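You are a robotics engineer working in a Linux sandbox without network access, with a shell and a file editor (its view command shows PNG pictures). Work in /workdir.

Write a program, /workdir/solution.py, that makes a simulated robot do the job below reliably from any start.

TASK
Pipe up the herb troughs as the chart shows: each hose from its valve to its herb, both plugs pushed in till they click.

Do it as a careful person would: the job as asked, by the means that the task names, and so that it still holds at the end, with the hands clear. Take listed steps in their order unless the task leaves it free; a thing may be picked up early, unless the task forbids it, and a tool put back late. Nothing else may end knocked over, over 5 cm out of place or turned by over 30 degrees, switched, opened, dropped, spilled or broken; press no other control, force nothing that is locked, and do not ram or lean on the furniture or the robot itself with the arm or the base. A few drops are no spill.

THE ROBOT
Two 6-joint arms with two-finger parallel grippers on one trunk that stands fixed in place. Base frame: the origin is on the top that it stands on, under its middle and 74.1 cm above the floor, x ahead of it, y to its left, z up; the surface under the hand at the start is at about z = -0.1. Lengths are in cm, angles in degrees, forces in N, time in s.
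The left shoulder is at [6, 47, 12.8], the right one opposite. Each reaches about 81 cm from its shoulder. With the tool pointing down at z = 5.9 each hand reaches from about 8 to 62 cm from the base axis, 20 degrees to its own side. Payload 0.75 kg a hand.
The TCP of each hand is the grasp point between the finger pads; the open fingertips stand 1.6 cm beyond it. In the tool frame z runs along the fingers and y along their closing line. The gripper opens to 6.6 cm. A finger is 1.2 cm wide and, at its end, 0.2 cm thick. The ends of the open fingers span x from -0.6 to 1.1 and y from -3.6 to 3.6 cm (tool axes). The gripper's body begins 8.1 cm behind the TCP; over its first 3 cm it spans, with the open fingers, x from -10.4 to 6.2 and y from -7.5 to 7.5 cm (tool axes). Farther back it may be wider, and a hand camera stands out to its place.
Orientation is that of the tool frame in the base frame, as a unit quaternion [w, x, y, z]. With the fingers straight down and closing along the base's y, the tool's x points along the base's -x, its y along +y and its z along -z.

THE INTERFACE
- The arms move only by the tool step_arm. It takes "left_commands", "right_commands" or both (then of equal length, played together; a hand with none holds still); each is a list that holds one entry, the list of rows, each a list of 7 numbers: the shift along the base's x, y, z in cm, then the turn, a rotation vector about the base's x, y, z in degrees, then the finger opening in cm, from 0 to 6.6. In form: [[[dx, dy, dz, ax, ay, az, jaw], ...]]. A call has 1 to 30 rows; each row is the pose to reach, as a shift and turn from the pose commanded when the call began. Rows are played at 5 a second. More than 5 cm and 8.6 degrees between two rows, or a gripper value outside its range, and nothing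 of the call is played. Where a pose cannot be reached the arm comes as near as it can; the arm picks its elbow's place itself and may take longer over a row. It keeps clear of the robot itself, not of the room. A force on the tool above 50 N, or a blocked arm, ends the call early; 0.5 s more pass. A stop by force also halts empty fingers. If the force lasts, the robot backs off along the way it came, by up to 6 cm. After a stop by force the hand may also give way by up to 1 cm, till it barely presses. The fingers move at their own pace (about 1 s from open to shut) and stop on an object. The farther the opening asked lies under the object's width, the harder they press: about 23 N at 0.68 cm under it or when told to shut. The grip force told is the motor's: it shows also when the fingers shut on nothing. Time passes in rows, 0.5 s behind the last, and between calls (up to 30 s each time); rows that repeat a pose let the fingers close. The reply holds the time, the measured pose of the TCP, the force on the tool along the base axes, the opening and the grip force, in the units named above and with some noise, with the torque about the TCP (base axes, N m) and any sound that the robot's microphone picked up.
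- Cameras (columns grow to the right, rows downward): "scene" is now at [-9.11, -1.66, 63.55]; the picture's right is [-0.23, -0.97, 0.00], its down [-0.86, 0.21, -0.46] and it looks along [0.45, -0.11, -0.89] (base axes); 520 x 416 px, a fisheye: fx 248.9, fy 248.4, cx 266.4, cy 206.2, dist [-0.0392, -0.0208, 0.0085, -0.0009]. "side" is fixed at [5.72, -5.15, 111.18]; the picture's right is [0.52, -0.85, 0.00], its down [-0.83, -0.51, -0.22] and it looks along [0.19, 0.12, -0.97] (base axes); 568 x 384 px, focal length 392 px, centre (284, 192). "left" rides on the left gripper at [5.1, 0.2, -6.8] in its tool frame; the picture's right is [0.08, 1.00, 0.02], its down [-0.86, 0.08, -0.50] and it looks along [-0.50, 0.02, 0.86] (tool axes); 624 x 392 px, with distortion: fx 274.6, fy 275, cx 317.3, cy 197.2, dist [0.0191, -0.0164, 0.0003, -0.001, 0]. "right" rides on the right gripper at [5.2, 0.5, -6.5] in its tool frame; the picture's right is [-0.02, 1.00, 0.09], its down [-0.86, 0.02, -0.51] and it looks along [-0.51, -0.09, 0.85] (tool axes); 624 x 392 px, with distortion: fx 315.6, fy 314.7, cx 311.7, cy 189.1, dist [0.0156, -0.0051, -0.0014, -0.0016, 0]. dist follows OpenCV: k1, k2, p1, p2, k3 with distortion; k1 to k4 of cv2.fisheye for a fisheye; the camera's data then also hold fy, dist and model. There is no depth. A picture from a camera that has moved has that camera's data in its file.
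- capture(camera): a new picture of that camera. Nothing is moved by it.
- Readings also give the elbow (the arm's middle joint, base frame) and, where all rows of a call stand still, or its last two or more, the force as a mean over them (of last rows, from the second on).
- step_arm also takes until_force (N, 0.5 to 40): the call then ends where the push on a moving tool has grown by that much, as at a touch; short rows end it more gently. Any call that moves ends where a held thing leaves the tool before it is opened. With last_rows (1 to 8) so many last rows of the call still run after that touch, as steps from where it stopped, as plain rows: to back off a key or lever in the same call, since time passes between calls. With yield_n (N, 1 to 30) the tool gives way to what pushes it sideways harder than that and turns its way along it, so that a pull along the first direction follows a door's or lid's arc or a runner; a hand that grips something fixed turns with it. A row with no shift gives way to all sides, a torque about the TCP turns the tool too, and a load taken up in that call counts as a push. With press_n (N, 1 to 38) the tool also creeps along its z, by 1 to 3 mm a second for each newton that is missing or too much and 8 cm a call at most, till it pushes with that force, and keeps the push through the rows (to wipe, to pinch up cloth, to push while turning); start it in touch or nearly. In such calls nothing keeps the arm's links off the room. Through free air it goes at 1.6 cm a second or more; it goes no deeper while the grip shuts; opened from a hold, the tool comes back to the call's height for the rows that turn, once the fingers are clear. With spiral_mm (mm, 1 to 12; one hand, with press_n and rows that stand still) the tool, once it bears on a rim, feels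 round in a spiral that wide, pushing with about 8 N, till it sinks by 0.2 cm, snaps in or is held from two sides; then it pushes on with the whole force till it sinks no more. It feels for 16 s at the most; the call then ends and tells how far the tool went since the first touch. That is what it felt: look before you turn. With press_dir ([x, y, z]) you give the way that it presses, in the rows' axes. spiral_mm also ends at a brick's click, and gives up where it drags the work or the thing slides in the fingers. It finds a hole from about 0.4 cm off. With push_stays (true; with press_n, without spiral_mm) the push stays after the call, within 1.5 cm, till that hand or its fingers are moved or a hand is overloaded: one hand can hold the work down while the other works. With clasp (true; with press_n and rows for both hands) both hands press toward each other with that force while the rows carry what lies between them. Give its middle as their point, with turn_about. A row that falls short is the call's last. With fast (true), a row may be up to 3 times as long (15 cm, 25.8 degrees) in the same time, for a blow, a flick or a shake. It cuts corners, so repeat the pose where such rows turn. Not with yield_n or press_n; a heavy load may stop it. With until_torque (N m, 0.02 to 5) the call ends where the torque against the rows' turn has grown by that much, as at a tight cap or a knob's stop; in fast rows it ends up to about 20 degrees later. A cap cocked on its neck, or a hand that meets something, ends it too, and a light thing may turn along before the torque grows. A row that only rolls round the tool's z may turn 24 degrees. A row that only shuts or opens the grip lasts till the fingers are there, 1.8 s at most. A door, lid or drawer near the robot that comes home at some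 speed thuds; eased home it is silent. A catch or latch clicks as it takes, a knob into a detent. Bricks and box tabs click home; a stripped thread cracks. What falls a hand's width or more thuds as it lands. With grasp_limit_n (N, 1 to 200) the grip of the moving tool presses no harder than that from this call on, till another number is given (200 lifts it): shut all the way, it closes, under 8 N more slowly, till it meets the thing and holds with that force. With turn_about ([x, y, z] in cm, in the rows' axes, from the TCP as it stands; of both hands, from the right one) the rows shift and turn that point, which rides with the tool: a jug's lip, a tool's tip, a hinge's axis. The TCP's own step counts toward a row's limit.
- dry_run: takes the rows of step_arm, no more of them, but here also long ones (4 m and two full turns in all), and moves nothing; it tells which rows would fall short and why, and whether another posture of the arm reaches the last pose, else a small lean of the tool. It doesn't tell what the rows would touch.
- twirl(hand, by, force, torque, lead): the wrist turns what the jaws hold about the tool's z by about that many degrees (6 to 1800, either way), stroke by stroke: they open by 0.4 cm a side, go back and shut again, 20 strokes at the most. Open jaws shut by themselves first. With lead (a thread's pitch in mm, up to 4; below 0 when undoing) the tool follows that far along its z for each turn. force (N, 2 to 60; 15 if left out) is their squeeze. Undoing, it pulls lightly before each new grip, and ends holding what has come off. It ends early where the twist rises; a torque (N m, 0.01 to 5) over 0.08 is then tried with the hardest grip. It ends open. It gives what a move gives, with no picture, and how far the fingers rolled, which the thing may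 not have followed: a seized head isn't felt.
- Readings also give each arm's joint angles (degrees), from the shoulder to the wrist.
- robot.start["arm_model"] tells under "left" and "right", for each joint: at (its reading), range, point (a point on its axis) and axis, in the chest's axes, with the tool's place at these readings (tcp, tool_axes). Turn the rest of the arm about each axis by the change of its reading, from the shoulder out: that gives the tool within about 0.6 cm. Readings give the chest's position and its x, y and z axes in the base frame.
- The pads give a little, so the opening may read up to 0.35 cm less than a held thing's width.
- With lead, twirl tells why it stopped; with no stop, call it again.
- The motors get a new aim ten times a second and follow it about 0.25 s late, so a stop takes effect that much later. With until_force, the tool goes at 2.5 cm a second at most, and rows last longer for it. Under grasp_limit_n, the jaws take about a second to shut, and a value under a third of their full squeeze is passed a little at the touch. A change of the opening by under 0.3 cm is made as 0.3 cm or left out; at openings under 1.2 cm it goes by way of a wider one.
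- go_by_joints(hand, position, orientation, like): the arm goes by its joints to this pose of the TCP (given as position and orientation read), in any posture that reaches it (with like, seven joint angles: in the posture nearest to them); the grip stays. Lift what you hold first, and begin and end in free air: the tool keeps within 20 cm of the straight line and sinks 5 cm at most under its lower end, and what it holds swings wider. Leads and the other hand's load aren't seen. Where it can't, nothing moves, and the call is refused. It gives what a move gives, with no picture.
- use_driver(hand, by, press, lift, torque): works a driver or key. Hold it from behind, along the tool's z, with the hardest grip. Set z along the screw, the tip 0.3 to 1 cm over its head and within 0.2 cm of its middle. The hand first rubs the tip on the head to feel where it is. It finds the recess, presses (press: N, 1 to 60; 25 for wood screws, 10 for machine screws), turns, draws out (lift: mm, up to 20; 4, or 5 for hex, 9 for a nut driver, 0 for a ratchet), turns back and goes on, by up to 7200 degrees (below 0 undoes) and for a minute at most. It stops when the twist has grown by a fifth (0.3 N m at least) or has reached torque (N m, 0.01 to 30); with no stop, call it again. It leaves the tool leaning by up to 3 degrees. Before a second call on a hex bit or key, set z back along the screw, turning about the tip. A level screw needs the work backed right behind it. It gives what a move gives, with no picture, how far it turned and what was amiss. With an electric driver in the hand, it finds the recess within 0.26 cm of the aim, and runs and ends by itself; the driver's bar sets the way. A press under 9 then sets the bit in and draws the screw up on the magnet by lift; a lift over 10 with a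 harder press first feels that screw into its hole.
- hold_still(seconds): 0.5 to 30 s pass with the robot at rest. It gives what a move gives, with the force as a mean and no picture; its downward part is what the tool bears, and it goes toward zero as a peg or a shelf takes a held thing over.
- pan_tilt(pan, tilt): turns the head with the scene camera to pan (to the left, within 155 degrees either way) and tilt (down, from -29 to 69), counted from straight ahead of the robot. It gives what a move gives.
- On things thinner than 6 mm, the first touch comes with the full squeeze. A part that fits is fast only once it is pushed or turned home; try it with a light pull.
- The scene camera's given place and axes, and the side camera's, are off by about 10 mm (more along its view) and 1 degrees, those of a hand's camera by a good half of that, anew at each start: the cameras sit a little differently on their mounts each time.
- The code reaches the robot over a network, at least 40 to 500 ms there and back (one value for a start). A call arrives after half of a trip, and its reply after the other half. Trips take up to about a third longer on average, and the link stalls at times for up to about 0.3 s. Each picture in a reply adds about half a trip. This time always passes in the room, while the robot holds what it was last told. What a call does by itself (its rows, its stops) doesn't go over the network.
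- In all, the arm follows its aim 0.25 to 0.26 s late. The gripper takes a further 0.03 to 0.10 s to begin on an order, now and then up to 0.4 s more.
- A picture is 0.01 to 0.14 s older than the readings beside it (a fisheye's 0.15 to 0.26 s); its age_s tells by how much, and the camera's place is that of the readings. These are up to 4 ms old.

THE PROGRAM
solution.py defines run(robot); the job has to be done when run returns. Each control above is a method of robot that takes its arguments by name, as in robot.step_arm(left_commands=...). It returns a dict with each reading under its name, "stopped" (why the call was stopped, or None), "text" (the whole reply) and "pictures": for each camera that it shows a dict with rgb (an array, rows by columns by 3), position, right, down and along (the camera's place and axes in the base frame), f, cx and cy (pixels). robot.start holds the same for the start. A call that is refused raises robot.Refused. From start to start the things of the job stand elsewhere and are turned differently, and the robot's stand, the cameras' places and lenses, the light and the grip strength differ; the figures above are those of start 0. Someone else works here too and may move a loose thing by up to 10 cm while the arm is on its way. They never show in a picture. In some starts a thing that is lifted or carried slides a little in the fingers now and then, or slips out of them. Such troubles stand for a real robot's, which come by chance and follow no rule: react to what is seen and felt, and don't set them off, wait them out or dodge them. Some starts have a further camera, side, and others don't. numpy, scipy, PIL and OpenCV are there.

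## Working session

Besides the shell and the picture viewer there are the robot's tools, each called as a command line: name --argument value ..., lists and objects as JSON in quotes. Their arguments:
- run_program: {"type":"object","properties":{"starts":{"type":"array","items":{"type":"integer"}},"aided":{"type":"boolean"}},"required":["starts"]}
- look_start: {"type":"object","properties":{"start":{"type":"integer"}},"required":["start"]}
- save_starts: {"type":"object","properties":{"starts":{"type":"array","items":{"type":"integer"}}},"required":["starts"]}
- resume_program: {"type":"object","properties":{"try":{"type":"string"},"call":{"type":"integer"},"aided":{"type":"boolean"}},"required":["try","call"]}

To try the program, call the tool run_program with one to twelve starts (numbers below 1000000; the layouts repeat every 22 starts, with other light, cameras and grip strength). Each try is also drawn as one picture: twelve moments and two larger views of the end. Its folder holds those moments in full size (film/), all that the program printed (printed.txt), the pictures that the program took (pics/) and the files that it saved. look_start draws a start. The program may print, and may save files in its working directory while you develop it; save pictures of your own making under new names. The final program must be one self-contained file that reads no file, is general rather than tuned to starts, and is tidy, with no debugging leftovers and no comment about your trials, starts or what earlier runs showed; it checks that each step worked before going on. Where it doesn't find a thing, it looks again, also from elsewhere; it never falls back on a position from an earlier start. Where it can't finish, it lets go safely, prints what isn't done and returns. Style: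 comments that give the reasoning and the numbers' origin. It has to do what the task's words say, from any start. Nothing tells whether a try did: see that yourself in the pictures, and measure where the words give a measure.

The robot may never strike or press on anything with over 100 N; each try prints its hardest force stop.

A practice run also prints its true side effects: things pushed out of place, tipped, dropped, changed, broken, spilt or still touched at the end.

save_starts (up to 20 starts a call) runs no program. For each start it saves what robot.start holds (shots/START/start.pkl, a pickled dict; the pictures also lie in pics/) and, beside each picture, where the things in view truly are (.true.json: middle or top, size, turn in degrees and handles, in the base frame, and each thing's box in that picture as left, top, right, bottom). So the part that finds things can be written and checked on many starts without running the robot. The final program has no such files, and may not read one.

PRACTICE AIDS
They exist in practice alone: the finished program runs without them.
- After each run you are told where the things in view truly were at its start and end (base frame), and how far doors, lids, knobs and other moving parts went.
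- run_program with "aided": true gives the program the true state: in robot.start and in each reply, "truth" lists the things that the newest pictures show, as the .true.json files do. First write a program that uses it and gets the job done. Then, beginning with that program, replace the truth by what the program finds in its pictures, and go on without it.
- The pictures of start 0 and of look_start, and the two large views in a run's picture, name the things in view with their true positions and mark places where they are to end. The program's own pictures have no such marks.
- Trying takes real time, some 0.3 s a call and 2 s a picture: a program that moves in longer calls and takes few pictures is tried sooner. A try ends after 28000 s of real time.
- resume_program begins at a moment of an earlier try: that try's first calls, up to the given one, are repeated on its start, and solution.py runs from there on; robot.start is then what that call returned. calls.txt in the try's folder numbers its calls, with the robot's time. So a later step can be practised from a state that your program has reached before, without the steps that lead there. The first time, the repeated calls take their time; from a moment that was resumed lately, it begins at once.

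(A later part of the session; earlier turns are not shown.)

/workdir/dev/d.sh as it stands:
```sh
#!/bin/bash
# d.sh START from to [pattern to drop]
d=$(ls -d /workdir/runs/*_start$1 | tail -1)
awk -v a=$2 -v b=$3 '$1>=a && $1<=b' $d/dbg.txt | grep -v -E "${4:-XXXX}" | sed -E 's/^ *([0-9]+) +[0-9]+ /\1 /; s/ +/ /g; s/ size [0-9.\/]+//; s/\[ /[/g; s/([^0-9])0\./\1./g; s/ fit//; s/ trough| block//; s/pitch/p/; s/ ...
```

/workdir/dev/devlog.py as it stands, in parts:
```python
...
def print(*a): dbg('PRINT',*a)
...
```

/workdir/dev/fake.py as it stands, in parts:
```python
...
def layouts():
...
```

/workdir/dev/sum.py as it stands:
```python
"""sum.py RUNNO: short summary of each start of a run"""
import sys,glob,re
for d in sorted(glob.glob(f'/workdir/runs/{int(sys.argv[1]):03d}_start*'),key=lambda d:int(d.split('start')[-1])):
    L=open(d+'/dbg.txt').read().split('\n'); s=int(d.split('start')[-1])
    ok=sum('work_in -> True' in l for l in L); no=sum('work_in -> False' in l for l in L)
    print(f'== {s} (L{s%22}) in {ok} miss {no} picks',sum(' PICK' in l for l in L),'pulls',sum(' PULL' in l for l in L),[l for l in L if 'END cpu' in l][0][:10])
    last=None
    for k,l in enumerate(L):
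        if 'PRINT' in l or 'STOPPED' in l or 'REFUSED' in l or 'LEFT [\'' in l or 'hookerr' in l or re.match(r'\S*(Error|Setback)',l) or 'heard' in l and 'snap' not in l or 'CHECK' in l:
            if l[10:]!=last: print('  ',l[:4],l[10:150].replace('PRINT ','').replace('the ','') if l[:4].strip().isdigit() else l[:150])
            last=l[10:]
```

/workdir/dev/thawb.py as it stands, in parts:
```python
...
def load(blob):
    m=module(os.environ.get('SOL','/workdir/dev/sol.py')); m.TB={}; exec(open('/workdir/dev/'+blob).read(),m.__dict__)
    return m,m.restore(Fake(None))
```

run_program --starts '[176,177,178,179,180,181,182,183,184,185,186,187]'

```text
start 176: the program ran to its end; ended at 1394 s after 764 calls; force stops 0; side effects: none; picture: runs/061_start176/film.png
truly, at the start (base frame, cm): drip hose with red plugs middle [31.9, 39.8, 0.2]; red hose plug middle [40.8, 47.7, 0.6], turned -76.0 degrees; red hose plug middle [44.0, 41.6, 0.6], turned -50.0 degrees; drip hose with blue plugs middle [12.9, 17.9, 0.2]; blue hose plug middle [25.2, 15.7, 0.6], turned -122.0 degrees; blue hose plug middle [19.5, 6.4, 0.6], turned -144.0 degrees; drip hose with yellow plugs middle [24.1, -12.9, 0.2]; yellow hose plug middle [34.0, -5.9, 0.6], turned -77.0 degrees; yellow hose plug middle [36.7, -13.4, 0.6], turned -78.0 degrees; drip hose with white plugs middle [18.3, -4.1, 0.4]; white hose plug middle [31.1, -4.4, 1.7], turned -102.0 degrees; white hose plug middle [27.6, -4.7, 0.6], turned -64.0 degrees; drip hose with orange plugs middle [17.9, -26.5, 0.2]; orange hose plug middle [32.3, -25.1, 0.6], turned -123.0 degrees; orange hose plug middle [23.1, -39.6, 0.6], turned -119.0 degrees; short herb trough middle [42.9, 21.0, 6.1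], turned -151.0 degrees
truly, at the end (base frame, cm): drip hose with red plugs middle [31.0, 18.7, 2.2]; red hose plug middle [36.8, 24.0, 4.4], turned -152.0 degrees; red hose plug middle [44.0, 7.5, 4.4], turned -108.0 degrees; drip hose with blue plugs middle [35.6, 17.5, 2.0]; blue hose plug middle [44.2, 27.9, 4.4], turned -150.0 degrees; blue hose plug middle [41.8, 0.4, 4.4], turned -110.0 degrees; drip hose with yellow plugs middle [32.6, -9.9, 2.5]; yellow hose plug middle [42.8, 3.8, 4.4], turned -106.0 degrees; yellow hose plug middle [38.6, -24.2, 4.4], turned -63.0 degrees; drip hose with white plugs middle [32.7, -17.7, 2.7]; white hose plug middle [40.5, -3.3, 4.4], turned -106.0 degrees; white hose plug middle [42.2, -30.8, 4.4], turned -64.0 degrees; drip hose with orange plugs middle [35.2, -23.2, 3.8]; orange hose plug middle [39.3, -6.9, 4.4], turned -105.0 degrees; orange hose plug middle [45.7, -37.4, 4.3], turned -63.0 degrees; long herb trough middle [47.4, -28.1, 6.4], turned -62.0 degrees

start 177: the program ran to its end; ended at 1450 s after 823 calls; force stops 0; side effects: none; picture: runs/061_start177/film.png
truly, at the start (base frame, cm): drip hose with red plugs middle [28.0, 37.4, 0.0]; red hose plug middle [35.2, 47.6, 0.4], turned -60.0 degrees; red hose plug middle [38.7, 41.8, 0.4], turned -36.0 degrees; drip hose with blue plugs middle [17.1, 3.7, 0.2]; blue hose plug middle [21.4, 16.1, 0.4], turned -52.0 degrees; blue hose plug middle [30.7, 3.9, 0.6], turned -86.0 degrees; drip hose with yellow plugs middle [29.7, 3.2, 0.2]; yellow hose plug middle [40.8, 9.7, 0.4], turned -83.0 degrees; yellow hose plug middle [42.0, -0.6, 0.4], turned -84.0 degrees; drip hose with white plugs middle [27.6, 0.0, 0.3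]; white hose plug middle [40.1, 4.8, 0.4], turned -102.0 degrees; white hose plug middle [38.5, -5.5, 0.4], turned -99.0 degrees; drip hose with orange plugs middle [28.1, -32.3, 0.0]; orange hose plug middle [36.5, -20.8, 0.4], turned -66.0 degrees; orange hose plug middle [41.7, -40.2, 0.4], turned -103.0 degrees; short herb trough middle [45.4, 28.5, 5.9], turned -86.0 degrees
truly, at the end (base frame, cm): drip hose with red plugs middle [35.7, 17.0, 1.5]; red hose plug middle [39.7, 23.9, 4.2], turned -85.0 degrees; red hose plug middle [51.0, 15.4, 4.1], turned -86.0 degrees; drip hose with blue plugs middle [37.3, 16.9, 1.4]; blue hose plug middle [39.2, 32.3, 4.1], turned -84.0 degrees; blue hose plug middle [51.5, 8.0, 4.1], turned -89.0 degrees; drip hose with yellow plugs middle [38.8, -1.4, 2.0]; yellow hose plug middle [51.3, 11.6, 4.1], turned -84.0 degrees; yellow hose plug middle [45.1, -14.4, 4.2], turned -72.0 degrees; drip hose with white plugs middle [40.1, -9.5, 2.1]; white hose plug middle [51.7, 4.1, 4.1], turned -85.0 degrees; white hose plug middle [47.5, -21.4, 4.1], turned -74.0 degrees; drip hose with orange plugs middle [41.7, -14.7, 2.7]; orange hose plug middle [51.8, 0.3, 4.1], turned -85.0 degrees; orange hose plug middle [49.8, -28.6, 4.1], turned -74.0 degrees; short herb trough middle [45.4, 28.5, 5.9], turned -86.0 degrees

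start 178: the program ran to its end; ended at 1523 s after 798 calls; force stops 0; side effects: none; picture: runs/061_start178/film.png
truly, at the start (base frame, cm): drip hose with red plugs middle [15.0, 21.9, -0.2]; red hose plug middle [26.4, 28.2, 0.0], turned -84.0 degrees; red hose plug middle [27.1, 16.0, 0.1], turned -99.0 degrees; drip hose with blue plugs middle [26.5, 14.3, -0.3]; blue hose plug middle [36.9, 18.4, 0.0], turned -91.0 degrees; blue hose plug middle [39.1, 14.4, 0.0], turned -69.0 degrees; drip hose with yellow plugs middle [23.2, 3.3, -0.3]; yellow hose plug middle [35.9, 5.2, 0.0], turned -107.0 degrees; yellow hose plug middle [33.4, -4.7, 0.0], turned -105.0 degrees; drip hose with white plugs middle [27.8, -24.6, -0.2]; white hose plug middle [33.0, -11.8, 0.0], turned -48.0 degrees; white hose plug middle [42.9, -26.9, 0.0], turned -71.0 degrees; drip hose with orange plugs middle [25.5, -38.7, -0.3]; orange hose plug middle [32.2, -25.9, 0.0], turned -54.0 degrees; orange hose plug middle [39.4, -41.0, 0.0], turned -71.0 degrees; short herb trough middle [53.7, 23.6, 5.7], turned -82.0 degrees
truly, at the end (base frame, cm): drip hose with red plugs middle [36.5, 12.6, 1.6]; red hose plug middle [48.1, 18.6, 3.9], turned -82.0 degrees; red hose plug middle [47.9, 8.1, 3.9], turned -90.0 degrees; drip hose with blue plugs middle [37.7, 13.2, 1.6]; blue hose plug middle [47.0, 27.2, 3.9], turned -81.0 degrees; blue hose plug middle [47.9, 0.4, 3.9], turned -92.0 degrees; drip hose with yellow plugs middle [37.1, -7.4, 1.9]; yellow hose plug middle [47.8, 4.1, 3.9], turned -88.0 degrees; yellow hose plug middle [47.2, -20.2, 3.9], turned -102.0 degrees; drip hose with white plugs middle [36.5, -14.2, 1.6]; white hose plug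 middle [47.9, -3.6, 3.9], turned -89.0 degrees; white hose plug middle [45.7, -27.7, 3.9], turned -103.0 degrees; drip hose with orange plugs middle [36.5, -20.3, 1.6]; orange hose plug middle [47.9, -7.5, 3.9], turned -88.0 degrees; orange hose plug middle [44.2, -35.3, 3.9], turned -103.0 degrees; long herb trough middle [51.7, -29.0, 6.0], turned -101.0 degrees

start 179: the program ran to its end; ended at 1704 s after 850 calls; force stops 0; side effects: none; picture: runs/061_start179/film.png
truly, at the start (base frame, cm): drip hose with red plugs middle [25.8, 34.1, 0.1]; red hose plug middle [38.0, 33.7, 0.4], turned -116.0 degrees; red hose plug middle [36.1, 28.8, 0.4], turned -90.0 degrees; drip hose with blue plugs middle [21.4, -1.7, 0.1]; blue hose plug middle [30.2, 7.6, 0.4], turned -67.0 degrees; blue hose plug middle [34.3, -1.9, 0.4], turned -67.0 degrees; drip hose with yellow plugs middle [29.8, 2.5, 0.4]; yellow hose plug middle [41.9, 7.6, 0.4], turned -97.0 degrees; yellow hose plug middle [40.6, -2.8, 0.4], turned -97.0 degrees; drip hose with white plugs middle [25.3, -18.6, 0.1]; white hose plug middle [36.1, -12.3, 0.4], turned -85.0 degrees; white hose plug middle [37.7, -21.3, 0.4], turned -79.0 degrees; drip hose with orange plugs middle [28.8, -39.1, 0.1]; orange hose plug middle [39.1, -32.1, 0.4], turned -75.0 degrees; orange hose plug middle [40.5, -37.8, 0.4], turned -60.0 degrees; short herb trough middle [46.8, 27.3, 6.0], turned -104.0 degrees
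truly, at the end (base frame, cm): drip hose with red plugs middle [32.4, 14.1, 1.9]; red hose plug middle [40.0, 24.6, 4.2], turned -103.0 degrees; red hose plug middle [45.7, 6.3, 4.2], turned -76.0 degrees; drip hose with blue plugs middle [38.6, 15.4, 4.2]; blue hose plug middle [42.1, 32.9, 4.3], turned -103.0 degrees; blue hose plug middle [47.8, -1.0, 4.3], turned -77.0 degrees; drip hose with yellow plugs middle [35.9, -9.3, 2.0]; yellow hose plug middle [46.8, 2.6, 4.2], turned -74.0 degrees; yellow hose plug middle [46.3, -18.4, 4.2], turned -100.0 degrees; drip hose with white plugs middle [36.3, -15.0, 1.9]; white hose plug middle [48.8, -4.7, 4.2], turned -74.0 degrees; white hose plug middle [45.2, -25.9, 4.2], turned -100.0 degrees; drip hose with orange plugs middle [36.8, -20.2, 2.5]; orange hose plug middle [50.0, -8.4, 4.2], turned -74.0 degrees; orange hose plug middle [44.0, -33.4, 4.3], turned -101.0 degrees; short herb trough middle [46.8, 27.3, 6.0], turned -104.0 degrees

start 180: the program ran to its end; ended at 1270 s after 717 calls; force stops 0; side effects: none; picture: runs/061_start180/film.png
truly, at the start (base frame, cm): drip hose with red plugs middle [19.1, 29.5, -0.3]; red hose plug middle [27.4, 41.2, 0.1], turned -63.0 degrees; red hose plug middle [32.5, 25.9, 0.1], turned -70.0 degrees; drip hose with blue plugs middle [20.5, 10.1, -0.1]; blue hose plug middle [32.6, 10.5, 0.1], turned -115.0 degrees; blue hose plug middle [31.0, 3.6, 0.1], turned -96.0 degrees; drip hose with yellow plugs middle [24.9, 0.8, -0.3]; yellow hose plug middle [36.5, 6.4, 0.1], turned -88.0 degrees; yellow hose plug middle [36.9, -4.0, 0.1], turned -88.0 degrees; drip hose with white plugs middle [23.4, -23.2, -0.3]; white hose plug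 middle [26.7, -11.6, 0.1], turned -53.0 degrees; white hose plug middle [38.0, -20.1, 0.1], turned -60.0 degrees; drip hose with orange plugs middle [27.2, -34.9, -0.3]; orange hose plug middle [40.2, -30.3, 0.1], turned -95.0 degrees; orange hose plug middle [37.6, -38.1, 0.1], turned -74.0 degrees; short herb trough middle [48.3, 25.0, 5.7], turned -63.0 degrees
truly, at the end (base frame, cm): drip hose with red plugs middle [33.1, 10.3, 1.8]; red hose plug middle [44.8, 18.5, 4.0], turned -64.0 degrees; red hose plug middle [43.9, 5.0, 3.9], turned -85.0 degrees; drip hose with blue plugs middle [33.5, 9.8, 1.7]; blue hose plug middle [41.0, 26.1, 3.9], turned -62.0 degrees; blue hose plug middle [44.5, -2.5, 4.0], turned -87.0 degrees; drip hose with yellow plugs middle [35.7, -9.7, 1.8]; yellow hose plug middle [44.2, 1.2, 3.9], turned -85.0 degrees; yellow hose plug middle [48.5, -20.8, 4.0], turned -107.0 degrees; drip hose with white plugs middle [34.9, -17.4, 1.8]; white hose plug middle [44.8, -6.4, 3.9], turned -84.0 degrees; white hose plug middle [46.4, -28.1, 3.9], turned -107.0 degrees; drip hose with orange plugs middle [34.5, -22.3, 1.8]; orange hose plug middle [45.1, -10.2, 3.9], turned -84.0 degrees; orange hose plug middle [44.4, -35.5, 3.9], turned -107.0 degrees; long herb trough middle [52.2, -29.8, 6.0], turned -106.0 degrees

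start 181: the program ran to its end; ended at 1635 s after 893 calls; force stops 0; side effects: none; picture: runs/061_start181/film.png
truly, at the start (base frame, cm): drip hose with red plugs middle [28.1, 27.2, 0.2]; red hose plug middle [39.3, 34.0, 0.6], turned -67.0 degrees; red hose plug middle [38.5, 28.6, 0.6], turned -49.0 degrees; drip hose with blue plugs middle [23.8, 13.8, 0.2]; blue hose plug middle [34.2, 19.5, 0.6], turned -93.0 degrees; blue hose plug middle [36.6, 11.3, 0.6], turned -75.0 degrees; drip hose with yellow plugs middle [26.1, -5.9, 0.2]; yellow hose plug middle [36.8, 2.2, 0.6], turned -77.0 degrees; yellow hose plug middle [38.6, -10.2, 0.6], turned -85.0 degrees; drip hose with white plugs middle [22.7, -23.8, 0.2]; white hose plug middle [31.9, -14.9, 0.6], turned -71.0 degrees; white hose plug middle [35.8, -25.1, 0.6], turned -74.0 degrees; drip hose with orange plugs middle [31.7, -34.7, 0.2]; orange hose plug middle [43.2, -32.4, 0.6], turned -109.0 degrees; orange hose plug middle [43.4, -40.2, 0.6], turned -95.0 degrees; long herb trough middle [48.9, -25.2, 6.5], turned -48.0 degrees
truly, at the end (base frame, cm): drip hose with red plugs middle [32.9, 13.7, 2.2]; red hose plug middle [43.0, 19.1, 4.4], turned -84.0 degrees; red hose plug middle [45.8, 9.3, 4.4], turned -88.0 degrees; drip hose with blue plugs middle [34.1, 13.7, 2.3]; blue hose plug middle [42.1, 27.6, 4.4], turned -82.0 degrees; blue hose plug middle [45.9, 1.7, 4.5], turned -90.0 degrees; drip hose with yellow plugs middle [35.8, -9.4, 2.1]; yellow hose plug middle [45.9, 5.4, 4.5], turned -87.0 degrees; yellow hose plug middle [39.2, -23.4, 4.5], turned -50.0 degrees; drip hose with white plugs middle [36.5, -16.7, 2.2]; white hose plug middle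 [46.1, -2.2, 4.5], turned -86.0 degrees; white hose plug middle [44.3, -29.1, 4.4], turned -50.0 degrees; drip hose with orange plugs middle [39.4, -22.5, 3.4]; orange hose plug middle [46.2, -6.1, 4.5], turned -87.0 degrees; orange hose plug middle [49.4, -34.9, 4.5], turned -51.0 degrees; long herb trough middle [48.9, -25.2, 6.5], turned -48.0 degrees

start 182: the program ran to its end; ended at 1264 s after 716 calls; force stops 0; side effects: none; picture: runs/061_start182/film.png
truly, at the start (base frame, cm): drip hose with red plugs middle [31.4, 31.2, -0.4]; red hose plug middle [44.2, 38.9, 0.0], turned -77.0 degrees; red hose plug middle [41.6, 24.0, 0.0], turned -79.0 degrees; drip hose with blue plugs middle [22.0, 9.8, -0.2]; blue hose plug middle [33.6, 16.2, 0.0], turned -73.0 degrees; blue hose plug middle [32.0, 6.2, 0.2], turned -103.0 degrees; drip hose with yellow plugs middle [31.4, 4.9, -0.3]; yellow hose plug middle [44.1, 6.9, 0.0], turned -105.0 degrees; yellow hose plug middle [41.5, -3.1, 0.0], turned -105.0 degrees; drip hose with white plugs middle [26.9, -20.2, -0.4]; white hose plug middle [32.2, -8.5, 0.0], turned -39.0 degrees; white hose plug middle [40.0, -17.5, 0.0], turned -66.0 degrees; drip hose with orange plugs middle [24.7, -41.1, -0.4]; orange hose plug middle [23.5, -29.4, 0.0], turned -3.0 degrees; orange hose plug middle [30.8, -29.9, 0.0], turned -3.0 degrees; short herb trough middle [55.4, 23.8, 5.7], turned -115.0 degrees
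truly, at the end (base frame, cm): drip hose with red plugs middle [36.7, 18.0, 1.6]; red hose plug middle [48.1, 22.5, 3.9], turned -115.0 degrees; red hose plug middle [47.1, 8.0, 3.9], turned -95.0 degrees; drip hose with blue plugs middle [41.3, 16.7, 2.9]; blue hose plug middle [51.8, 30.4, 3.9], turned -115.0 degrees; blue hose plug middle [46.5, 0.4, 3.9], turned -97.0 degrees; drip hose with yellow plugs middle [44.7, -7.8, 1.4]; yellow hose plug middle [46.9, 4.1, 3.9], turned -93.0 degrees; yellow hose plug middle [58.6, -20.8, 3.9], turned -149.0 degrees; drip hose with white plugs middle [39.5, -12.7, 1.5]; white hose plug middle [46.2, -3.6, 3.9], turned -94.0 degrees; white hose plug middle [51.8, -24.6, 3.9], turned -150.0 degrees; drip hose with orange plugs middle [35.8, -14.3, 1.5]; orange hose plug middle [45.9, -7.4, 3.9], turned -95.0 degrees; orange hose plug middle [45.0, -28.3, 3.9], turned -150.0 degrees; long herb trough middle [54.8, -29.9, 6.0], turned -151.0 degrees

start 183: the program ran to its end; ended at 1495 s after 823 calls; force stops 0; side effects: none; picture: runs/061_start183/film.png
truly, at the start (base frame, cm): drip hose with red plugs middle [22.6, 17.3, 0.3]; red hose plug middle [33.5, 24.0, 0.5], turned -81.0 degrees; red hose plug middle [34.9, 13.2, 0.5], turned -85.0 degrees; drip hose with blue plugs middle [26.1, 7.9, 0.3]; blue hose plug middle [37.4, 15.9, 0.5], turned -75.0 degrees; blue hose plug middle [37.6, 5.0, 0.6], turned -72.0 degrees; drip hose with yellow plugs middle [31.6, -3.8, 0.2]; yellow hose plug middle [44.2, -1.0, 0.5], turned -101.0 degrees; yellow hose plug middle [42.1, -11.2, 0.5], turned -101.0 degrees; drip hose with white plugs middle [21.7, -0.7, 0.5]; white hose plug middle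 [30.2, 10.0, 0.6], turned -74.0 degrees; white hose plug middle [35.3, -4.8, 0.6], turned -76.0 degrees; drip hose with orange plugs middle [25.3, -26.6, 0.2]; orange hose plug middle [33.5, -14.8, 0.5], turned -53.0 degrees; orange hose plug middle [37.3, -26.5, 0.5], turned -59.0 degrees; short herb trough middle [49.6, 29.6, 6.0], turned -117.0 degrees
truly, at the end (base frame, cm): drip hose with red plugs middle [34.5, 21.6, 2.1]; red hose plug middle [42.6, 28.7, 4.3], turned -118.0 degrees; red hose plug middle [47.9, 13.5, 4.3], turned -92.0 degrees; drip hose with blue plugs middle [39.1, 22.0, 2.2]; blue hose plug middle [46.5, 36.0, 4.3], turned -116.0 degrees; blue hose plug middle [47.6, 6.1, 4.3], turned -94.0 degrees; drip hose with yellow plugs middle [37.3, 0.5, 2.1]; yellow hose plug middle [47.7, 9.7, 4.3], turned -90.0 degrees; yellow hose plug middle [48.8, -9.9, 4.3], turned -104.0 degrees; drip hose with white plugs middle [36.4, -6.6, 2.0]; white hose plug middle [47.5, 2.3, 4.3], turned -91.0 degrees; white hose plug middle [47.0, -17.1, 4.2], turned -102.0 degrees; drip hose with orange plugs middle [35.9, -12.4, 2.4]; orange hose plug middle [47.4, -1.4, 4.3], turned -91.0 degrees; orange hose plug middle [45.3, -24.3, 4.3], turned -105.0 degrees; short herb trough middle [49.8, 29.6, 6.0], turned -118.0 degrees

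start 184: the program ran to its end; ended at 1495 s after 773 calls; force stops 0; side effects: none; picture: runs/061_start184/film.png
truly, at the start (base frame, cm): drip hose with red plugs middle [36.6, 38.6, -0.4]; red hose plug middle [47.4, 44.5, 0.0], turned -90.0 degrees; red hose plug middle [49.4, 33.5, 0.0], turned -91.0 degrees; drip hose with blue plugs middle [26.3, 19.7, -0.2]; blue hose plug middle [39.1, 19.8, 0.0], turned -114.0 degrees; blue hose plug middle [35.6, 11.6, 0.0], turned -106.0 degrees; drip hose with yellow plugs middle [27.3, 12.4, -0.4]; yellow hose plug middle [40.2, 12.8, 0.0], turned -112.0 degrees; yellow hose plug middle [36.3, 3.1, 0.0], turned -112.0 degrees; drip hose with white plugs middle [23.9, -15.4, -0.2]; white hose plug middle [33.6, -7.1, 0.0], turned -77.0 degrees; white hose plug middle [37.2, -19.9, 0.0], turned -90.0 degrees; drip hose with orange plugs middle [24.8, -28.3, -0.4]; orange hose plug middle [32.5, -15.6, 0.0], turned -47.0 degrees; orange hose plug middle [38.4, -33.4, 0.0], turned -86.0 degrees; short herb trough middle [52.7, 22.4, 5.7], turned -89.0 degrees
truly, at the end (base frame, cm): drip hose with red plugs middle [34.6, 12.6, 1.7]; red hose plug middle [46.7, 17.9, 3.9], turned -89.0 degrees; red hose plug middle [45.3, 7.5, 3.9], turned -88.0 degrees; drip hose with blue plugs middle [36.1, 12.6, 2.2]; blue hose plug middle [46.5, 26.5, 3.9], turned -87.0 degrees; blue hose plug middle [45.4, -0.1, 3.9], turned -92.0 degrees; drip hose with yellow plugs middle [36.8, -8.1, 2.1]; yellow hose plug middle [45.3, 3.7, 3.9], turned -88.0 degrees; yellow hose plug middle [49.3, -20.2, 3.9], turned -112.0 degrees; drip hose with white plugs middle [35.4, -14.9, 1.7]; white hose plug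 middle [45.4, -4.0, 3.9], turned -88.0 degrees; white hose plug middle [46.5, -27.4, 3.9], turned -112.0 degrees; drip hose with orange plugs middle [34.6, -19.9, 1.5]; orange hose plug middle [45.5, -7.9, 3.9], turned -88.0 degrees; orange hose plug middle [43.6, -34.5, 3.9], turned -113.0 degrees; long herb trough middle [52.1, -29.6, 5.9], turned -112.0 degrees

start 185: the program ran to its end; ended at 1353 s after 745 calls; force stops 0; side effects: none; picture: runs/061_start185/film.png
truly, at the start (base frame, cm): drip hose with red plugs middle [35.8, 40.5, -0.5]; red hose plug middle [50.1, 41.9, -0.1], turned -111.0 degrees; red hose plug middle [39.6, 25.8, -0.1], turned -146.0 degrees; drip hose with blue plugs middle [20.0, 19.1, -0.5]; blue hose plug middle [31.8, 20.6, -0.1], turned -112.0 degrees; blue hose plug middle [30.7, 11.5, -0.1], turned -103.0 degrees; drip hose with yellow plugs middle [32.7, 1.8, -0.4]; yellow hose plug middle [46.2, -1.1, -0.1], turned -136.0 degrees; yellow hose plug middle [37.1, -10.3, -0.1], turned -125.0 degrees; drip hose with white plugs middle [25.6, -8.9, -0.5]; white hose plug middle [36.0, -14.8, -0.1], turned -147.0 degrees; white hose plug middle [31.0, -20.2, -0.1], turned -130.0 degrees; drip hose with orange plugs middle [21.6, -32.9, -0.5]; orange hose plug middle [34.6, -34.2, -0.1], turned -116.0 degrees; orange hose plug middle [30.0, -40.9, -0.1], turned -103.0 degrees; valve block middle [58.6, -3.3, 3.8], turned -77.0 degrees
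truly, at the end (base frame, cm): drip hose with red plugs middle [38.8, 8.1, 1.3]; red hose plug middle [48.3, 18.0, 3.6], turned -80.0 degrees; red hose plug middle [51.3, 2.6, 3.6], turned -78.0 degrees; drip hose with blue plugs middle [41.6, 9.2, 2.5]; blue hose plug middle [46.9, 26.1, 3.6], turned -79.0 degrees; blue hose plug middle [53.0, -4.6, 3.6], turned -77.0 degrees; drip hose with yellow plugs middle [38.4, -14.1, 1.3]; yellow hose plug middle [52.1, -1.0, 3.6], turned -77.0 degrees; yellow hose plug middle [42.9, -26.8, 3.6], turned -72.0 degrees; drip hose with white plugs middle [40.4, -21.4, 1.7]; white hose plug middle [53.8, -8.3, 3.6], turned -75.0 degrees; white hose plug middle [45.4, -33.8, 3.6], turned -71.0 degrees; drip hose with orange plugs middle [42.4, -26.5, 3.1]; orange hose plug middle [54.7, -11.8, 3.6], turned -75.0 degrees; orange hose plug middle [48.0, -40.7, 3.6], turned -72.0 degrees; long herb trough middle [50.9, -31.8, 5.6], turned -70.0 degrees

start 186: the program ran to its end; ended at 1311 s after 742 calls; force stops 0; side effects: none; picture: runs/061_start186/film.png
truly, at the start (base frame, cm): drip hose with red plugs middle [20.1, 17.4, -0.5]; red hose plug middle [25.6, 29.3, -0.3], turned -43.0 degrees; red hose plug middle [32.8, 19.9, -0.2], turned -45.0 degrees; drip hose with blue plugs middle [27.7, 18.0, -0.6]; blue hose plug middle [40.4, 25.2, -0.3], turned -83.0 degrees; blue hose plug middle [37.7, 8.1, -0.3], turned -107.0 degrees; drip hose with yellow plugs middle [30.5, 0.7, -0.5]; yellow hose plug middle [42.2, 7.0, -0.3], turned -86.0 degrees; yellow hose plug middle [42.2, -4.2, -0.3], turned -85.0 degrees; drip hose with white plugs middle [18.3, -3.0, -0.6]; white hose plug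 middle [29.5, 0.0, -0.3], turned -107.0 degrees; white hose plug middle [30.2, -8.5, -0.3], turned -111.0 degrees; drip hose with orange plugs middle [26.8, -24.2, -0.6]; orange hose plug middle [39.9, -17.0, -0.3], turned -87.0 degrees; orange hose plug middle [35.3, -37.3, -0.3], turned -125.0 degrees; long herb trough middle [51.8, -26.5, 5.6], turned -67.0 degrees
truly, at the end (base frame, cm): drip hose with red plugs middle [37.5, 16.2, 1.3]; red hose plug middle [47.8, 21.1, 3.6], turned -97.0 degrees; red hose plug middle [49.9, 9.3, 3.6], turned -93.0 degrees; drip hose with blue plugs middle [40.1, 16.0, 1.1]; blue hose plug middle [49.0, 29.6, 3.6], turned -96.0 degrees; blue hose plug middle [49.5, 1.8, 3.6], turned -95.0 degrees; drip hose with yellow plugs middle [37.7, -8.0, 1.2]; yellow hose plug middle [49.7, 5.4, 3.6], turned -91.0 degrees; yellow hose plug middle [43.2, -21.7, 3.6], turned -69.0 degrees; drip hose with white plugs middle [38.5, -15.9, 1.9]; white hose plug middle [49.3, -2.2, 3.6], turned -91.0 degrees; white hose plug middle [46.2, -28.8, 3.6], turned -67.0 degrees; drip hose with orange plugs middle [40.7, -21.7, 1.6]; orange hose plug middle [49.1, -6.0, 3.6], turned -91.0 degrees; orange hose plug middle [49.1, -35.8, 3.6], turned -70.0 degrees; long herb trough middle [51.8, -26.5, 5.6], turned -67.0 degrees

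start 187: the program ran to its end; ended at 1321 s after 759 calls; force stops 0; side effects: none; picture: runs/061_start187/film.png
truly, at the start (base frame, cm): drip hose with red plugs middle [26.7, 37.5, -0.3]; red hose plug middle [40.4, 40.6, -0.1], turned -96.0 degrees; red hose plug middle [35.5, 32.2, 0.0], turned -89.0 degrees; drip hose with blue plugs middle [27.9, 25.9, -0.3]; blue hose plug middle [40.2, 23.5, -0.1], turned -127.0 degrees; blue hose plug middle [34.9, 14.5, -0.1], turned -126.0 degrees; drip hose with yellow plugs middle [25.3, -6.2, -0.5]; yellow hose plug middle [37.2, -1.2, -0.1], turned -91.0 degrees; yellow hose plug middle [37.0, -11.6, -0.1], turned -91.0 degrees; drip hose with white plugs middle [21.4, -2.9, -0.3]; white hose plug middle [33.6, 2.7, -0.1], turned -89.0 degrees; white hose plug middle [32.8, -8.1, -0.1], turned -86.0 degrees; drip hose with orange plugs middle [18.1, -22.8, -0.5]; orange hose plug middle [32.2, -19.8, -0.1], turned -96.0 degrees; orange hose plug middle [26.9, -31.4, -0.1], turned -105.0 degrees; short herb trough middle [50.5, 27.2, 5.7], turned -89.0 degrees
truly, at the end (base frame, cm): drip hose with red plugs middle [34.7, 17.1, 1.5]; red hose plug middle [44.5, 22.7, 3.8], turned -89.0 degrees; red hose plug middle [47.2, 11.7, 3.8], turned -113.0 degrees; drip hose with blue plugs middle [34.3, 19.1, 1.4]; blue hose plug middle [44.3, 31.4, 3.8], turned -87.0 degrees; blue hose plug middle [44.1, 4.6, 3.8], turned -114.0 degrees; drip hose with yellow plugs middle [39.1, -8.1, 2.1]; yellow hose plug middle [45.6, 8.0, 3.9], turned -111.0 degrees; yellow hose plug middle [45.1, -23.0, 3.8], turned -39.0 degrees; drip hose with white plugs middle [40.4, -15.4, 2.1]; white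 hose plug middle [42.5, 0.8, 3.8], turned -111.0 degrees; white hose plug middle [51.3, -27.7, 3.8], turned -40.0 degrees; drip hose with orange plugs middle [44.2, -19.5, 4.3]; orange hose plug middle [40.9, -2.7, 3.9], turned -110.0 degrees; orange hose plug middle [57.4, -32.5, 3.9], turned -40.0 degrees; short herb trough middle [50.6, 27.2, 5.7], turned -89.0 degrees
```

```bash
cd /workdir; python3 dev/sum.py 061 | grep -v "CHECK draw" | cut -c1-200; python3 dev/ins2.py 061 | cut -c1-200
```

```text
== 176 (L0) in 10 miss 0 picks 10 pulls 2  764  1394
    764  All hoses are connected.
== 177 (L1) in 10 miss 0 picks 12 pulls 3  823  1450
    578  red plug at valve block: fingers do not get round plug
    823  All hoses are connected.
== 178 (L2) in 10 miss 0 picks 11 pulls 1  798  1523
    539  yellow plug at long trough: fingers do not get round plug
    798  All hoses are connected.
== 179 (L3) in 10 miss 0 picks 11 pulls 4  850  1703
    167  orange plug at valve block: fingers do not get round plug
    850  All hoses are connected.
== 180 (L4) in 10 miss 0 picks 10 pulls 0  717  1270
    717  All hoses are connected.
== 181 (L5) in 10 miss 0 picks 13 pulls 4  893  1635
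    134  orange plug at valve block: right arm fell short of a pose
    158  orange plug at valve block: there is no free way to socket
    420  CHECK shift [0. 0. 0.] [ 2.58  2.22 -8.86] right -1.00 15
    445  CHECK shifted [-0.1  -0.21  3.47] 
    685  red plug at valve block: another hose has got between fingers
    893  All hoses are connected.
== 182 (L6) in 10 miss 0 picks 10 pulls 0  716  1264
    716  All hoses are connected.
== 183 (L7) in 10 miss 0 picks 11 pulls 1  823  1495
    595  white plug at long trough: another hose has got between fingers
    607  CHECK shift [0. 0. 0.] [ 4.85  2.57 14.97] left 1.00 5
    634  CHECK shifted [1.63 1.44 7.13] 
    823  All hoses are connected.
== 184 (L8) in 10 miss 0 picks 10 pulls 3  773  1495
    773  All hoses are connected.
== 185 (L9) in 10 miss 0 picks 11 pulls 2  745  1352
    745  All hoses are connected.
== 186 (L10) in 10 miss 0 picks 11 pulls 2  742  1310
    173  yellow plug at valve block: plug sits badly in fingers
    742  All hoses are connected.
== 187 (L11) in 10 miss 0 picks 10 pulls 0  759  1321
    759  All hoses are connected.
061 176 L0 l: w9/2 y9/2d2 o6/2 | s: b9/2 r7/2d2 | v: b7/2 w9/2 r8/2 y7/2 o12/3
061 177 L1 l: w5/2 o8/2 y7/2 | s: b11/2 r8/2 | v: w9/2 b8/2 o7/2 r8/2 y11/2
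061 178 L2 l: o10/2 w9/2 y8/2 | s: b8/2 r11/2 | v: o6/2 b13/2 w11/2 y9/2 r9/2
061 179 L3 l: o10/2 w9/2 y11/2 | s: r8/2 b10/2 | v: o6/2 w6/2 y14/2 r9/2 b7/2
061 180 L4 l: o6/2 y8/2 w10/2 | s: b12/3 r10/2 | v: o6/2 y11/2 w7/2 b8/2 r13/4
061 181 L5 l: o6/2 w5/2 y4/2 | s: b8/2 r8/2 | v: w6/2 y12/2 b8/2 r7/2d2 o8/2
061 182 L6 l: y11/4 w7/2 o9/2 | s: r8/2 b7/2 | v: y6/2 w11/2 r8/2 b8/2 o10/2
061 183 L7 l: y8/2 o10/2 w9/3 | s: b15/4d2 r6/2 | v: b5/2 r15/4 y10/3 o9/2 w9/3
061 184 L8 l: w12/2 o7/2 y9/2 | s: b8/2 r6/2 | v: w9/2 o7/2 y14/4 b10/2 r7/2
061 185 L9 l: y6/2 o5/2 w10/3 | s: r7/2 b8/2 | v: y7/2 o8/2 w5/2 r8/2 b8/2
061 186 L10 l: y7/2 o6/2 w11/2 | s: b5/2 r7/2 | v: b5/2 y7/2 o9/2 r8/2 w9/2
061 187 L11 l: y13/2 w7/2 o12/2 | s: b9/2 r5/2 | v: b9/2 r7/2 y6/2 w12/4d2 o12/4
```

```bash
cd /workdir; python3 -c "
import pickle
L=pickle.load(open('dev/layouts.pkl','rb'))
for k in sorted(L): print(k,{b:(v[0][:2],round(float(v[1]))) for b,v in sorted(L[k].items())})"; dev/d.sh 181 45 420 " ok |sight|twist|moveerr|CANDS|shut|gripped|heard|work_in roll" | cut -c1-140; echo; dev/d.sh 183 400 640 " ok |sight|twist|moveerr|CANDS|shut|gripped|heard|work_in roll" | cut -c1-140; ls runs/061_start181
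```

```text
0 {'l': ([47.0, -28.3], 29), 's': ([42.9, 21.0], -61), 'v': ([47.2, -1.4], -18)}
1 {'l': ([53.1, -19.6], 18), 's': ([45.3, 28.5], 4), 'v': ([57.3, 8.3], 4)}
2 {'l': ([51.7, -29.0], -11), 's': ([53.7, 23.7], 8), 'v': ([53.9, 0.4], 0)}
3 {'l': ([51.1, -26.8], -9), 's': ([46.8, 27.3], -14), 'v': ([53.6, 0.6], 16)}
4 {'l': ([52.1, -29.8], -15), 's': ([48.3, 25.0], 27), 'v': ([50.4, -2.1], 5)}
5 {'l': ([48.9, -25.2], 42), 's': ([48.6, 24.0], 6), 'v': ([51.4, 1.7], 5)}
6 {'l': ([54.8, -29.9], -61), 's': ([55.4, 23.8], -25), 'v': ([52.5, -0.2], -5)}
7 {'l': ([52.7, -18.5], -13), 's': ([49.6, 29.6], -27), 'v': ([55.1, 7.6], 6)}
8 {'l': ([52.0, -29.7], -21), 's': ([52.7, 22.4], 1), 'v': ([51.4, -0.4], 4)}
9 {'l': ([50.9, -31.8], 20), 's': ([53.3, 23.0], 9), 'v': ([58.6, -3.3], 13)}
10 {'l': ([51.8, -26.5], 23), 's': ([54.3, 24.6], -8), 'v': ([55.4, 1.4], -3)}
11 {'l': ([55.1, -22.9], 52), 's': ([50.5, 27.2], 1), 'v': ([49.7, 2.1], -24)}
12 {'l': ([45.1, -31.7], 10), 's': ([49.6, 25.2], 6), 'v': ([50.6, -2.2], 1)}
13 {'l': ([49.2, -22.3], 53), 's': ([43.6, 27.3], -2), 'v': ([43.4, 5.7], 9)}
14 {'l': ([50.3, -29.8], 10), 's': ([52.0, 25.4], 17), 'v': ([48.5, -2.1], -12)}
15 {'l': ([47.8, -20.2], 31), 's': ([48.3, 29.3], 49), 'v': ([49.5, 9.6], 38)}
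16 {'l': ([44.8, -29.5], 1), 's': ([49.6, 24.6], 3), 'v': ([47.5, -3.0], 2)}
17 {'l': ([44.3, -24.7], 2), 's': ([52.4, 24.2], -20), 'v': ([58.5, 0.8], -44)}
18 {'l': ([52.4, -24.5], -5), 's': ([46.2, 30.5], 21), 'v': ([48.8, 2.7], 4)}
19 {'l': ([51.0, -23.2], -20), 's': ([52.6, 33.4], 27), 'v': ([58.9, 1.4], 54)}
20 {'l': ([48.2, -32.1], 14), 's': ([52.3, 25.6], -5), 'v': ([47.4, 1.0], 8)}
21 {'l': ([50.5, -29.5], -6), 's': ([57.3, 25.8], -30), 'v': ([60.2, -0.3], 26)}
47 ENDS [('r', 'v', 7.62), ('y', 'v', 3.81), ('b', 'v', .0), ('w', 'v', -3.81), ('o', 'v', -7.62), ('r', 's', -4.28), ('y', 'l', 7.59), ('b'
50 FETCH the orange plug at the long [42.37 -40.48 .46]
52 WAY orange p19 [. . . .]
52 PICK right orange [42.06 -40.41 .98 -5.59 1.36] .00 0 28
71 CONNECT the orange plug at the long -7.59 [.11 10. -4. 3. ]
102 work_in -> True
108 FETCH the orange plug at the valve [43.34 -31.05 .49]
110 WAY orange p40 [. . . .]
114 PULL p41 the orange plug at the valve ('right', array([39.15, -32.38, 1.24]), array([33.41, -34.11, 1.24]))
125 TUG [39.17 -32.19 2.22] short 6.07
131 FETCH the orange plug at the valve [43.34 -31.04 .49]
133 WAY orange p43 [. . . .]
133 PICK right orange [43.06 -30.85 .89 18.24 .32] .00 10 48
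134 PRINT the orange plug at the valve: the right arm fell short of a pose
137 FETCH the orange plug at the valve [42.93 -30.57 .49]
139 WAY orange p45 [. . . .]
139 PICK right orange [43.04 -30.78 .88 18.18 .28] .00 18 48
158 CONNECT the orange plug at the valve -7.62 [.44 -20. -4. 3. ]
158 PRINT the orange plug at the valve: there is no free way to the socket
158 LAY DOWN
185 FETCH the white plug at the long [35.26 -25.43 .5 ]
187 WAY white p54 [. . . .]
187 PICK right white [34.8 -25.39 .79 17.11 -.13] .00 0 42
200 CONNECT the white plug at the long .00 [.82 20. -4. 3. ]
235 work_in -> True
241 FETCH the white plug at the valve [30.36 -16.23 .52]
243 WAY white p73 [. . . .]
243 PICK right white [30.22 -16.4 .7 59.13 1.14] .00 0 28
258 CONNECT the white plug at the valve -3.81 [.35 . -4. 3. ]
290 work_in -> True
296 FETCH the yellow plug at the valve [36.51 1.99 .53]
298 WAY yellow p92 [. . . .]
298 PICK left yellow [36.18 1.78 .87 12.36 2.5 ] .00 0 35
313 CONNECT the yellow plug at the valve 3.81 [.09 . -4. 3. ]
362 work_in -> True
368 FETCH the yellow plug at the long [39.28 -11.21 .52]
370 WAY yellow p117 [. . . 1.]
370 PICK right yellow [38.94 -11.13 .75 -23.55 2.56] .00 0 35
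385 CONNECT the yellow plug at the long 7.59 [.98 20. -4. 3. ]
401 p126 long NO .54/35 z.4 
414 work_in -> True
420 CHECK shift [. . .] [2.58 2.22 -8.86] right -1.00 15

437 work_in -> True
443 FETCH the orange plug at the long [37.12 -26.77 .45]
445 WAY orange p163 [. . . .]
445 PICK right orange [37.01 -26.52 .79 31.68 .44] .00 0 22
460 CONNECT the orange plug at the long -7.59 [. . -4. 3.]
503 work_in -> True
509 FETCH the orange plug at the valve [37.33 -9.4 .48]
511 WAY orange p186 [. . .75 . ]
511 PICK right orange [37.25 -9.09 .81 26.74 -.21] .00 0 35
526 CONNECT the orange plug at the valve -7.62 [.42 10. -4. 3. ]
568 work_in -> True
574 FETCH the white plug at the long [39.87 -5.04 .5 ]
576 WAY white p208 [.1 2.5 5.5 . ]
576 PICK right white [39.61 -4.88 .8 -17.63 -2.4 ] 2.50 0 35
595 PRINT the white plug at the long: another hose has got between the fingers
595 LAY DOWN
607 CHECK shift [. . .] [4.85 2.57 14.97] left 1.00 5
628 SURVEY left valve
634 CHECK shifted [1.63 1.44 7.13] 
637 FETCH the white plug at the valve [42.04 11.31 .51]
639 WAY white p224 [.38 . . 1. ]
calls.txt
dbg.txt
film
film.png
log.pkl
pics
printed.txt
solution.py
```

View /workdir/runs/061_start183/film.png

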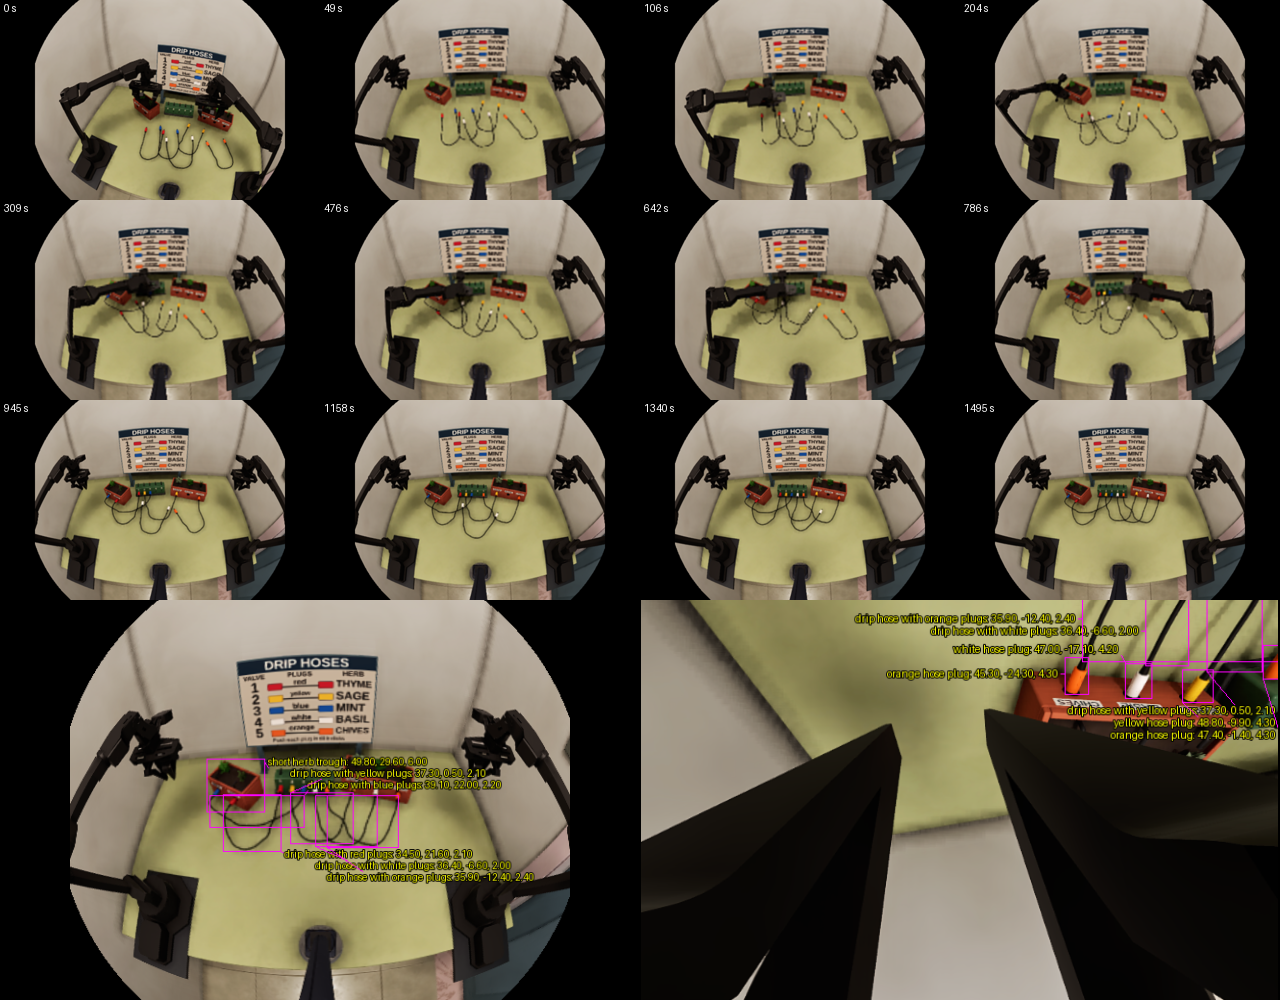

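```bash
cd /workdir; dev/d.sh 183 574 607 "xxx" | cut -c1-140; sed -n '590,608p' runs/061_start183/calls.txt | cut -c1-150; dev/d.sh 181 355 392 "xxx" | cut -c1-140; cat dev/pp.py | head -20
```

```text
574 CANDS p207 wv(44,12,0) wl(40,-5,-20)
574 FETCH the white plug at the long [39.87 -5.04 .5 ]
576 p208 Plug ok .93/68 z.6 
576 WAY white p208 [.1 2.5 5.5 . ]
576 PICK right white [39.61 -4.88 .8 -17.63 -2.4 ] 2.50 0 35
578 p209 Plug ok .79/61 z.8 
580 p210 Plug ok .73/62 z.5 
582 p211 Plug ok .66/61 z.5 
588 p212 Plug ok .60/60 z.2 
590 p213 Plug ok .76/54 z.5 
592 p214 Plug ok .68/62 z.5 
593 shut 1.25
593 gripped 1.25 [-.06 . 1.18 . -34.8 ]
594 moveerr r [.94 -.22 .34] dq [-.84 -.06 -.32 -.82 -.18 .1 ] q [68. 37. 76. -33. 69. 100.]
595 p215 Plug ok .57/61 z.3 held [-.04 -.01 1.14 -.12 -34.47] 
595 PRINT the white plug at the long: another hose has got between the fingers
595 LAY DOWN
599 moveerr r [-.73 .11 .06] dq [.77 -.48 .48 .62 .19 .09] q [67. 23. 101. -42. 53. 98.]
607 p216 valve ok .77/70 z.5 
607 CHECK shift [. . .] [4.85 2.57 14.97] left 1.00 5
590 1088.0 s capture
591 1090.3 s step_arm
592 1090.4 s capture
593 1092.8 s step_arm
594 1095.4 s step_arm
595 1095.5 s capture
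596 1099.6 s step_arm
597 1101.1 s step_arm
598 1102.3 s step_arm
599 1103.9 s step_arm
600 1105.5 s step_arm
601 1106.7 s step_arm
602 1108.7 s step_arm
603 1110.1 s step_arm
604 1111.9 s step_arm
605 1115.5 s step_arm
606 1116.3 s go_by_joints
607 1116.5 s capture
608 1123.5 s step_arm
356 p113 Plug ok .95/60 z.2 held [.38 .01 .85 -.07 -35.47] 
356 p113 valve ok .92/51 z.6 
356 sight [.71 . .01] 
356 twist 22 d.3 2.50
359 p114 Plug ok .95/60 z.1 held [.38 .01 .85 -.18 -35.38] 
359 p114 valve ok .92/53 z.5 
359 sight [.75 . .01] 
359 twist -22 d.2 2.50
360 heard snap
362 p115 Plug ok .92/60 z.2 held [.38 .01 .86 .02 -35.54] 
362 p115 valve ok .96/55 z.4 
362 sight [.82 -. -.01] 
362 work_in -> True
368 CANDS p116 yl(39,-11,-20) bv(37,11,10) bs(34,19,0) rs(39,34,20) rv(38,28,40) ov(34,-23,50)
368 FETCH the yellow plug at the long [39.28 -11.21 .52]
370 p117 Plug ok .97/70 z.6 
370 WAY yellow p117 [. . . 1.]
370 PICK right yellow [38.94 -11.13 .75 -23.55 2.56] .00 0 35
372 p118 Plug ok .88/64 z.6 
374 p119 Plug ok .92/64 z.6 
376 p120 Plug ok .95/62 z.6 
381 p121 Plug ok 1.00/59 z.8 
382 shut 1.29
382 gripped 1.29 [.19 . 1.04 . -35.54]
384 p122 Plug ok .95/61 z.4 held [.21 -.01 1.07 -.62 -35.41] 
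385 CONNECT the yellow plug at the long 7.59 [.98 20. -4. 3. ]
"""pp.py START:pic ... : raw pictures -> view/a.png"""
import sys; sys.path.insert(0,'/workdir/dev')
from replay import *
ims=[]
for a in sys.argv[1:]:
    s,p=a.split(':'); ims.append(np.uint8(255*(cv2.imread(Replay(rundir(s)).files[int(p)-1])/255.)**.7))
mont(ims,'/workdir/view/a.png',min(3,len(ims)),0.8 if len(ims)>2 else 1.0,sys.argv[1:])
```

```bash
cd /workdir; python3 dev/pp.py 183:208 183:212 183:214 183:215 183:216 181:116 181:117 181:122 181:131
```

```text
(no output)
```

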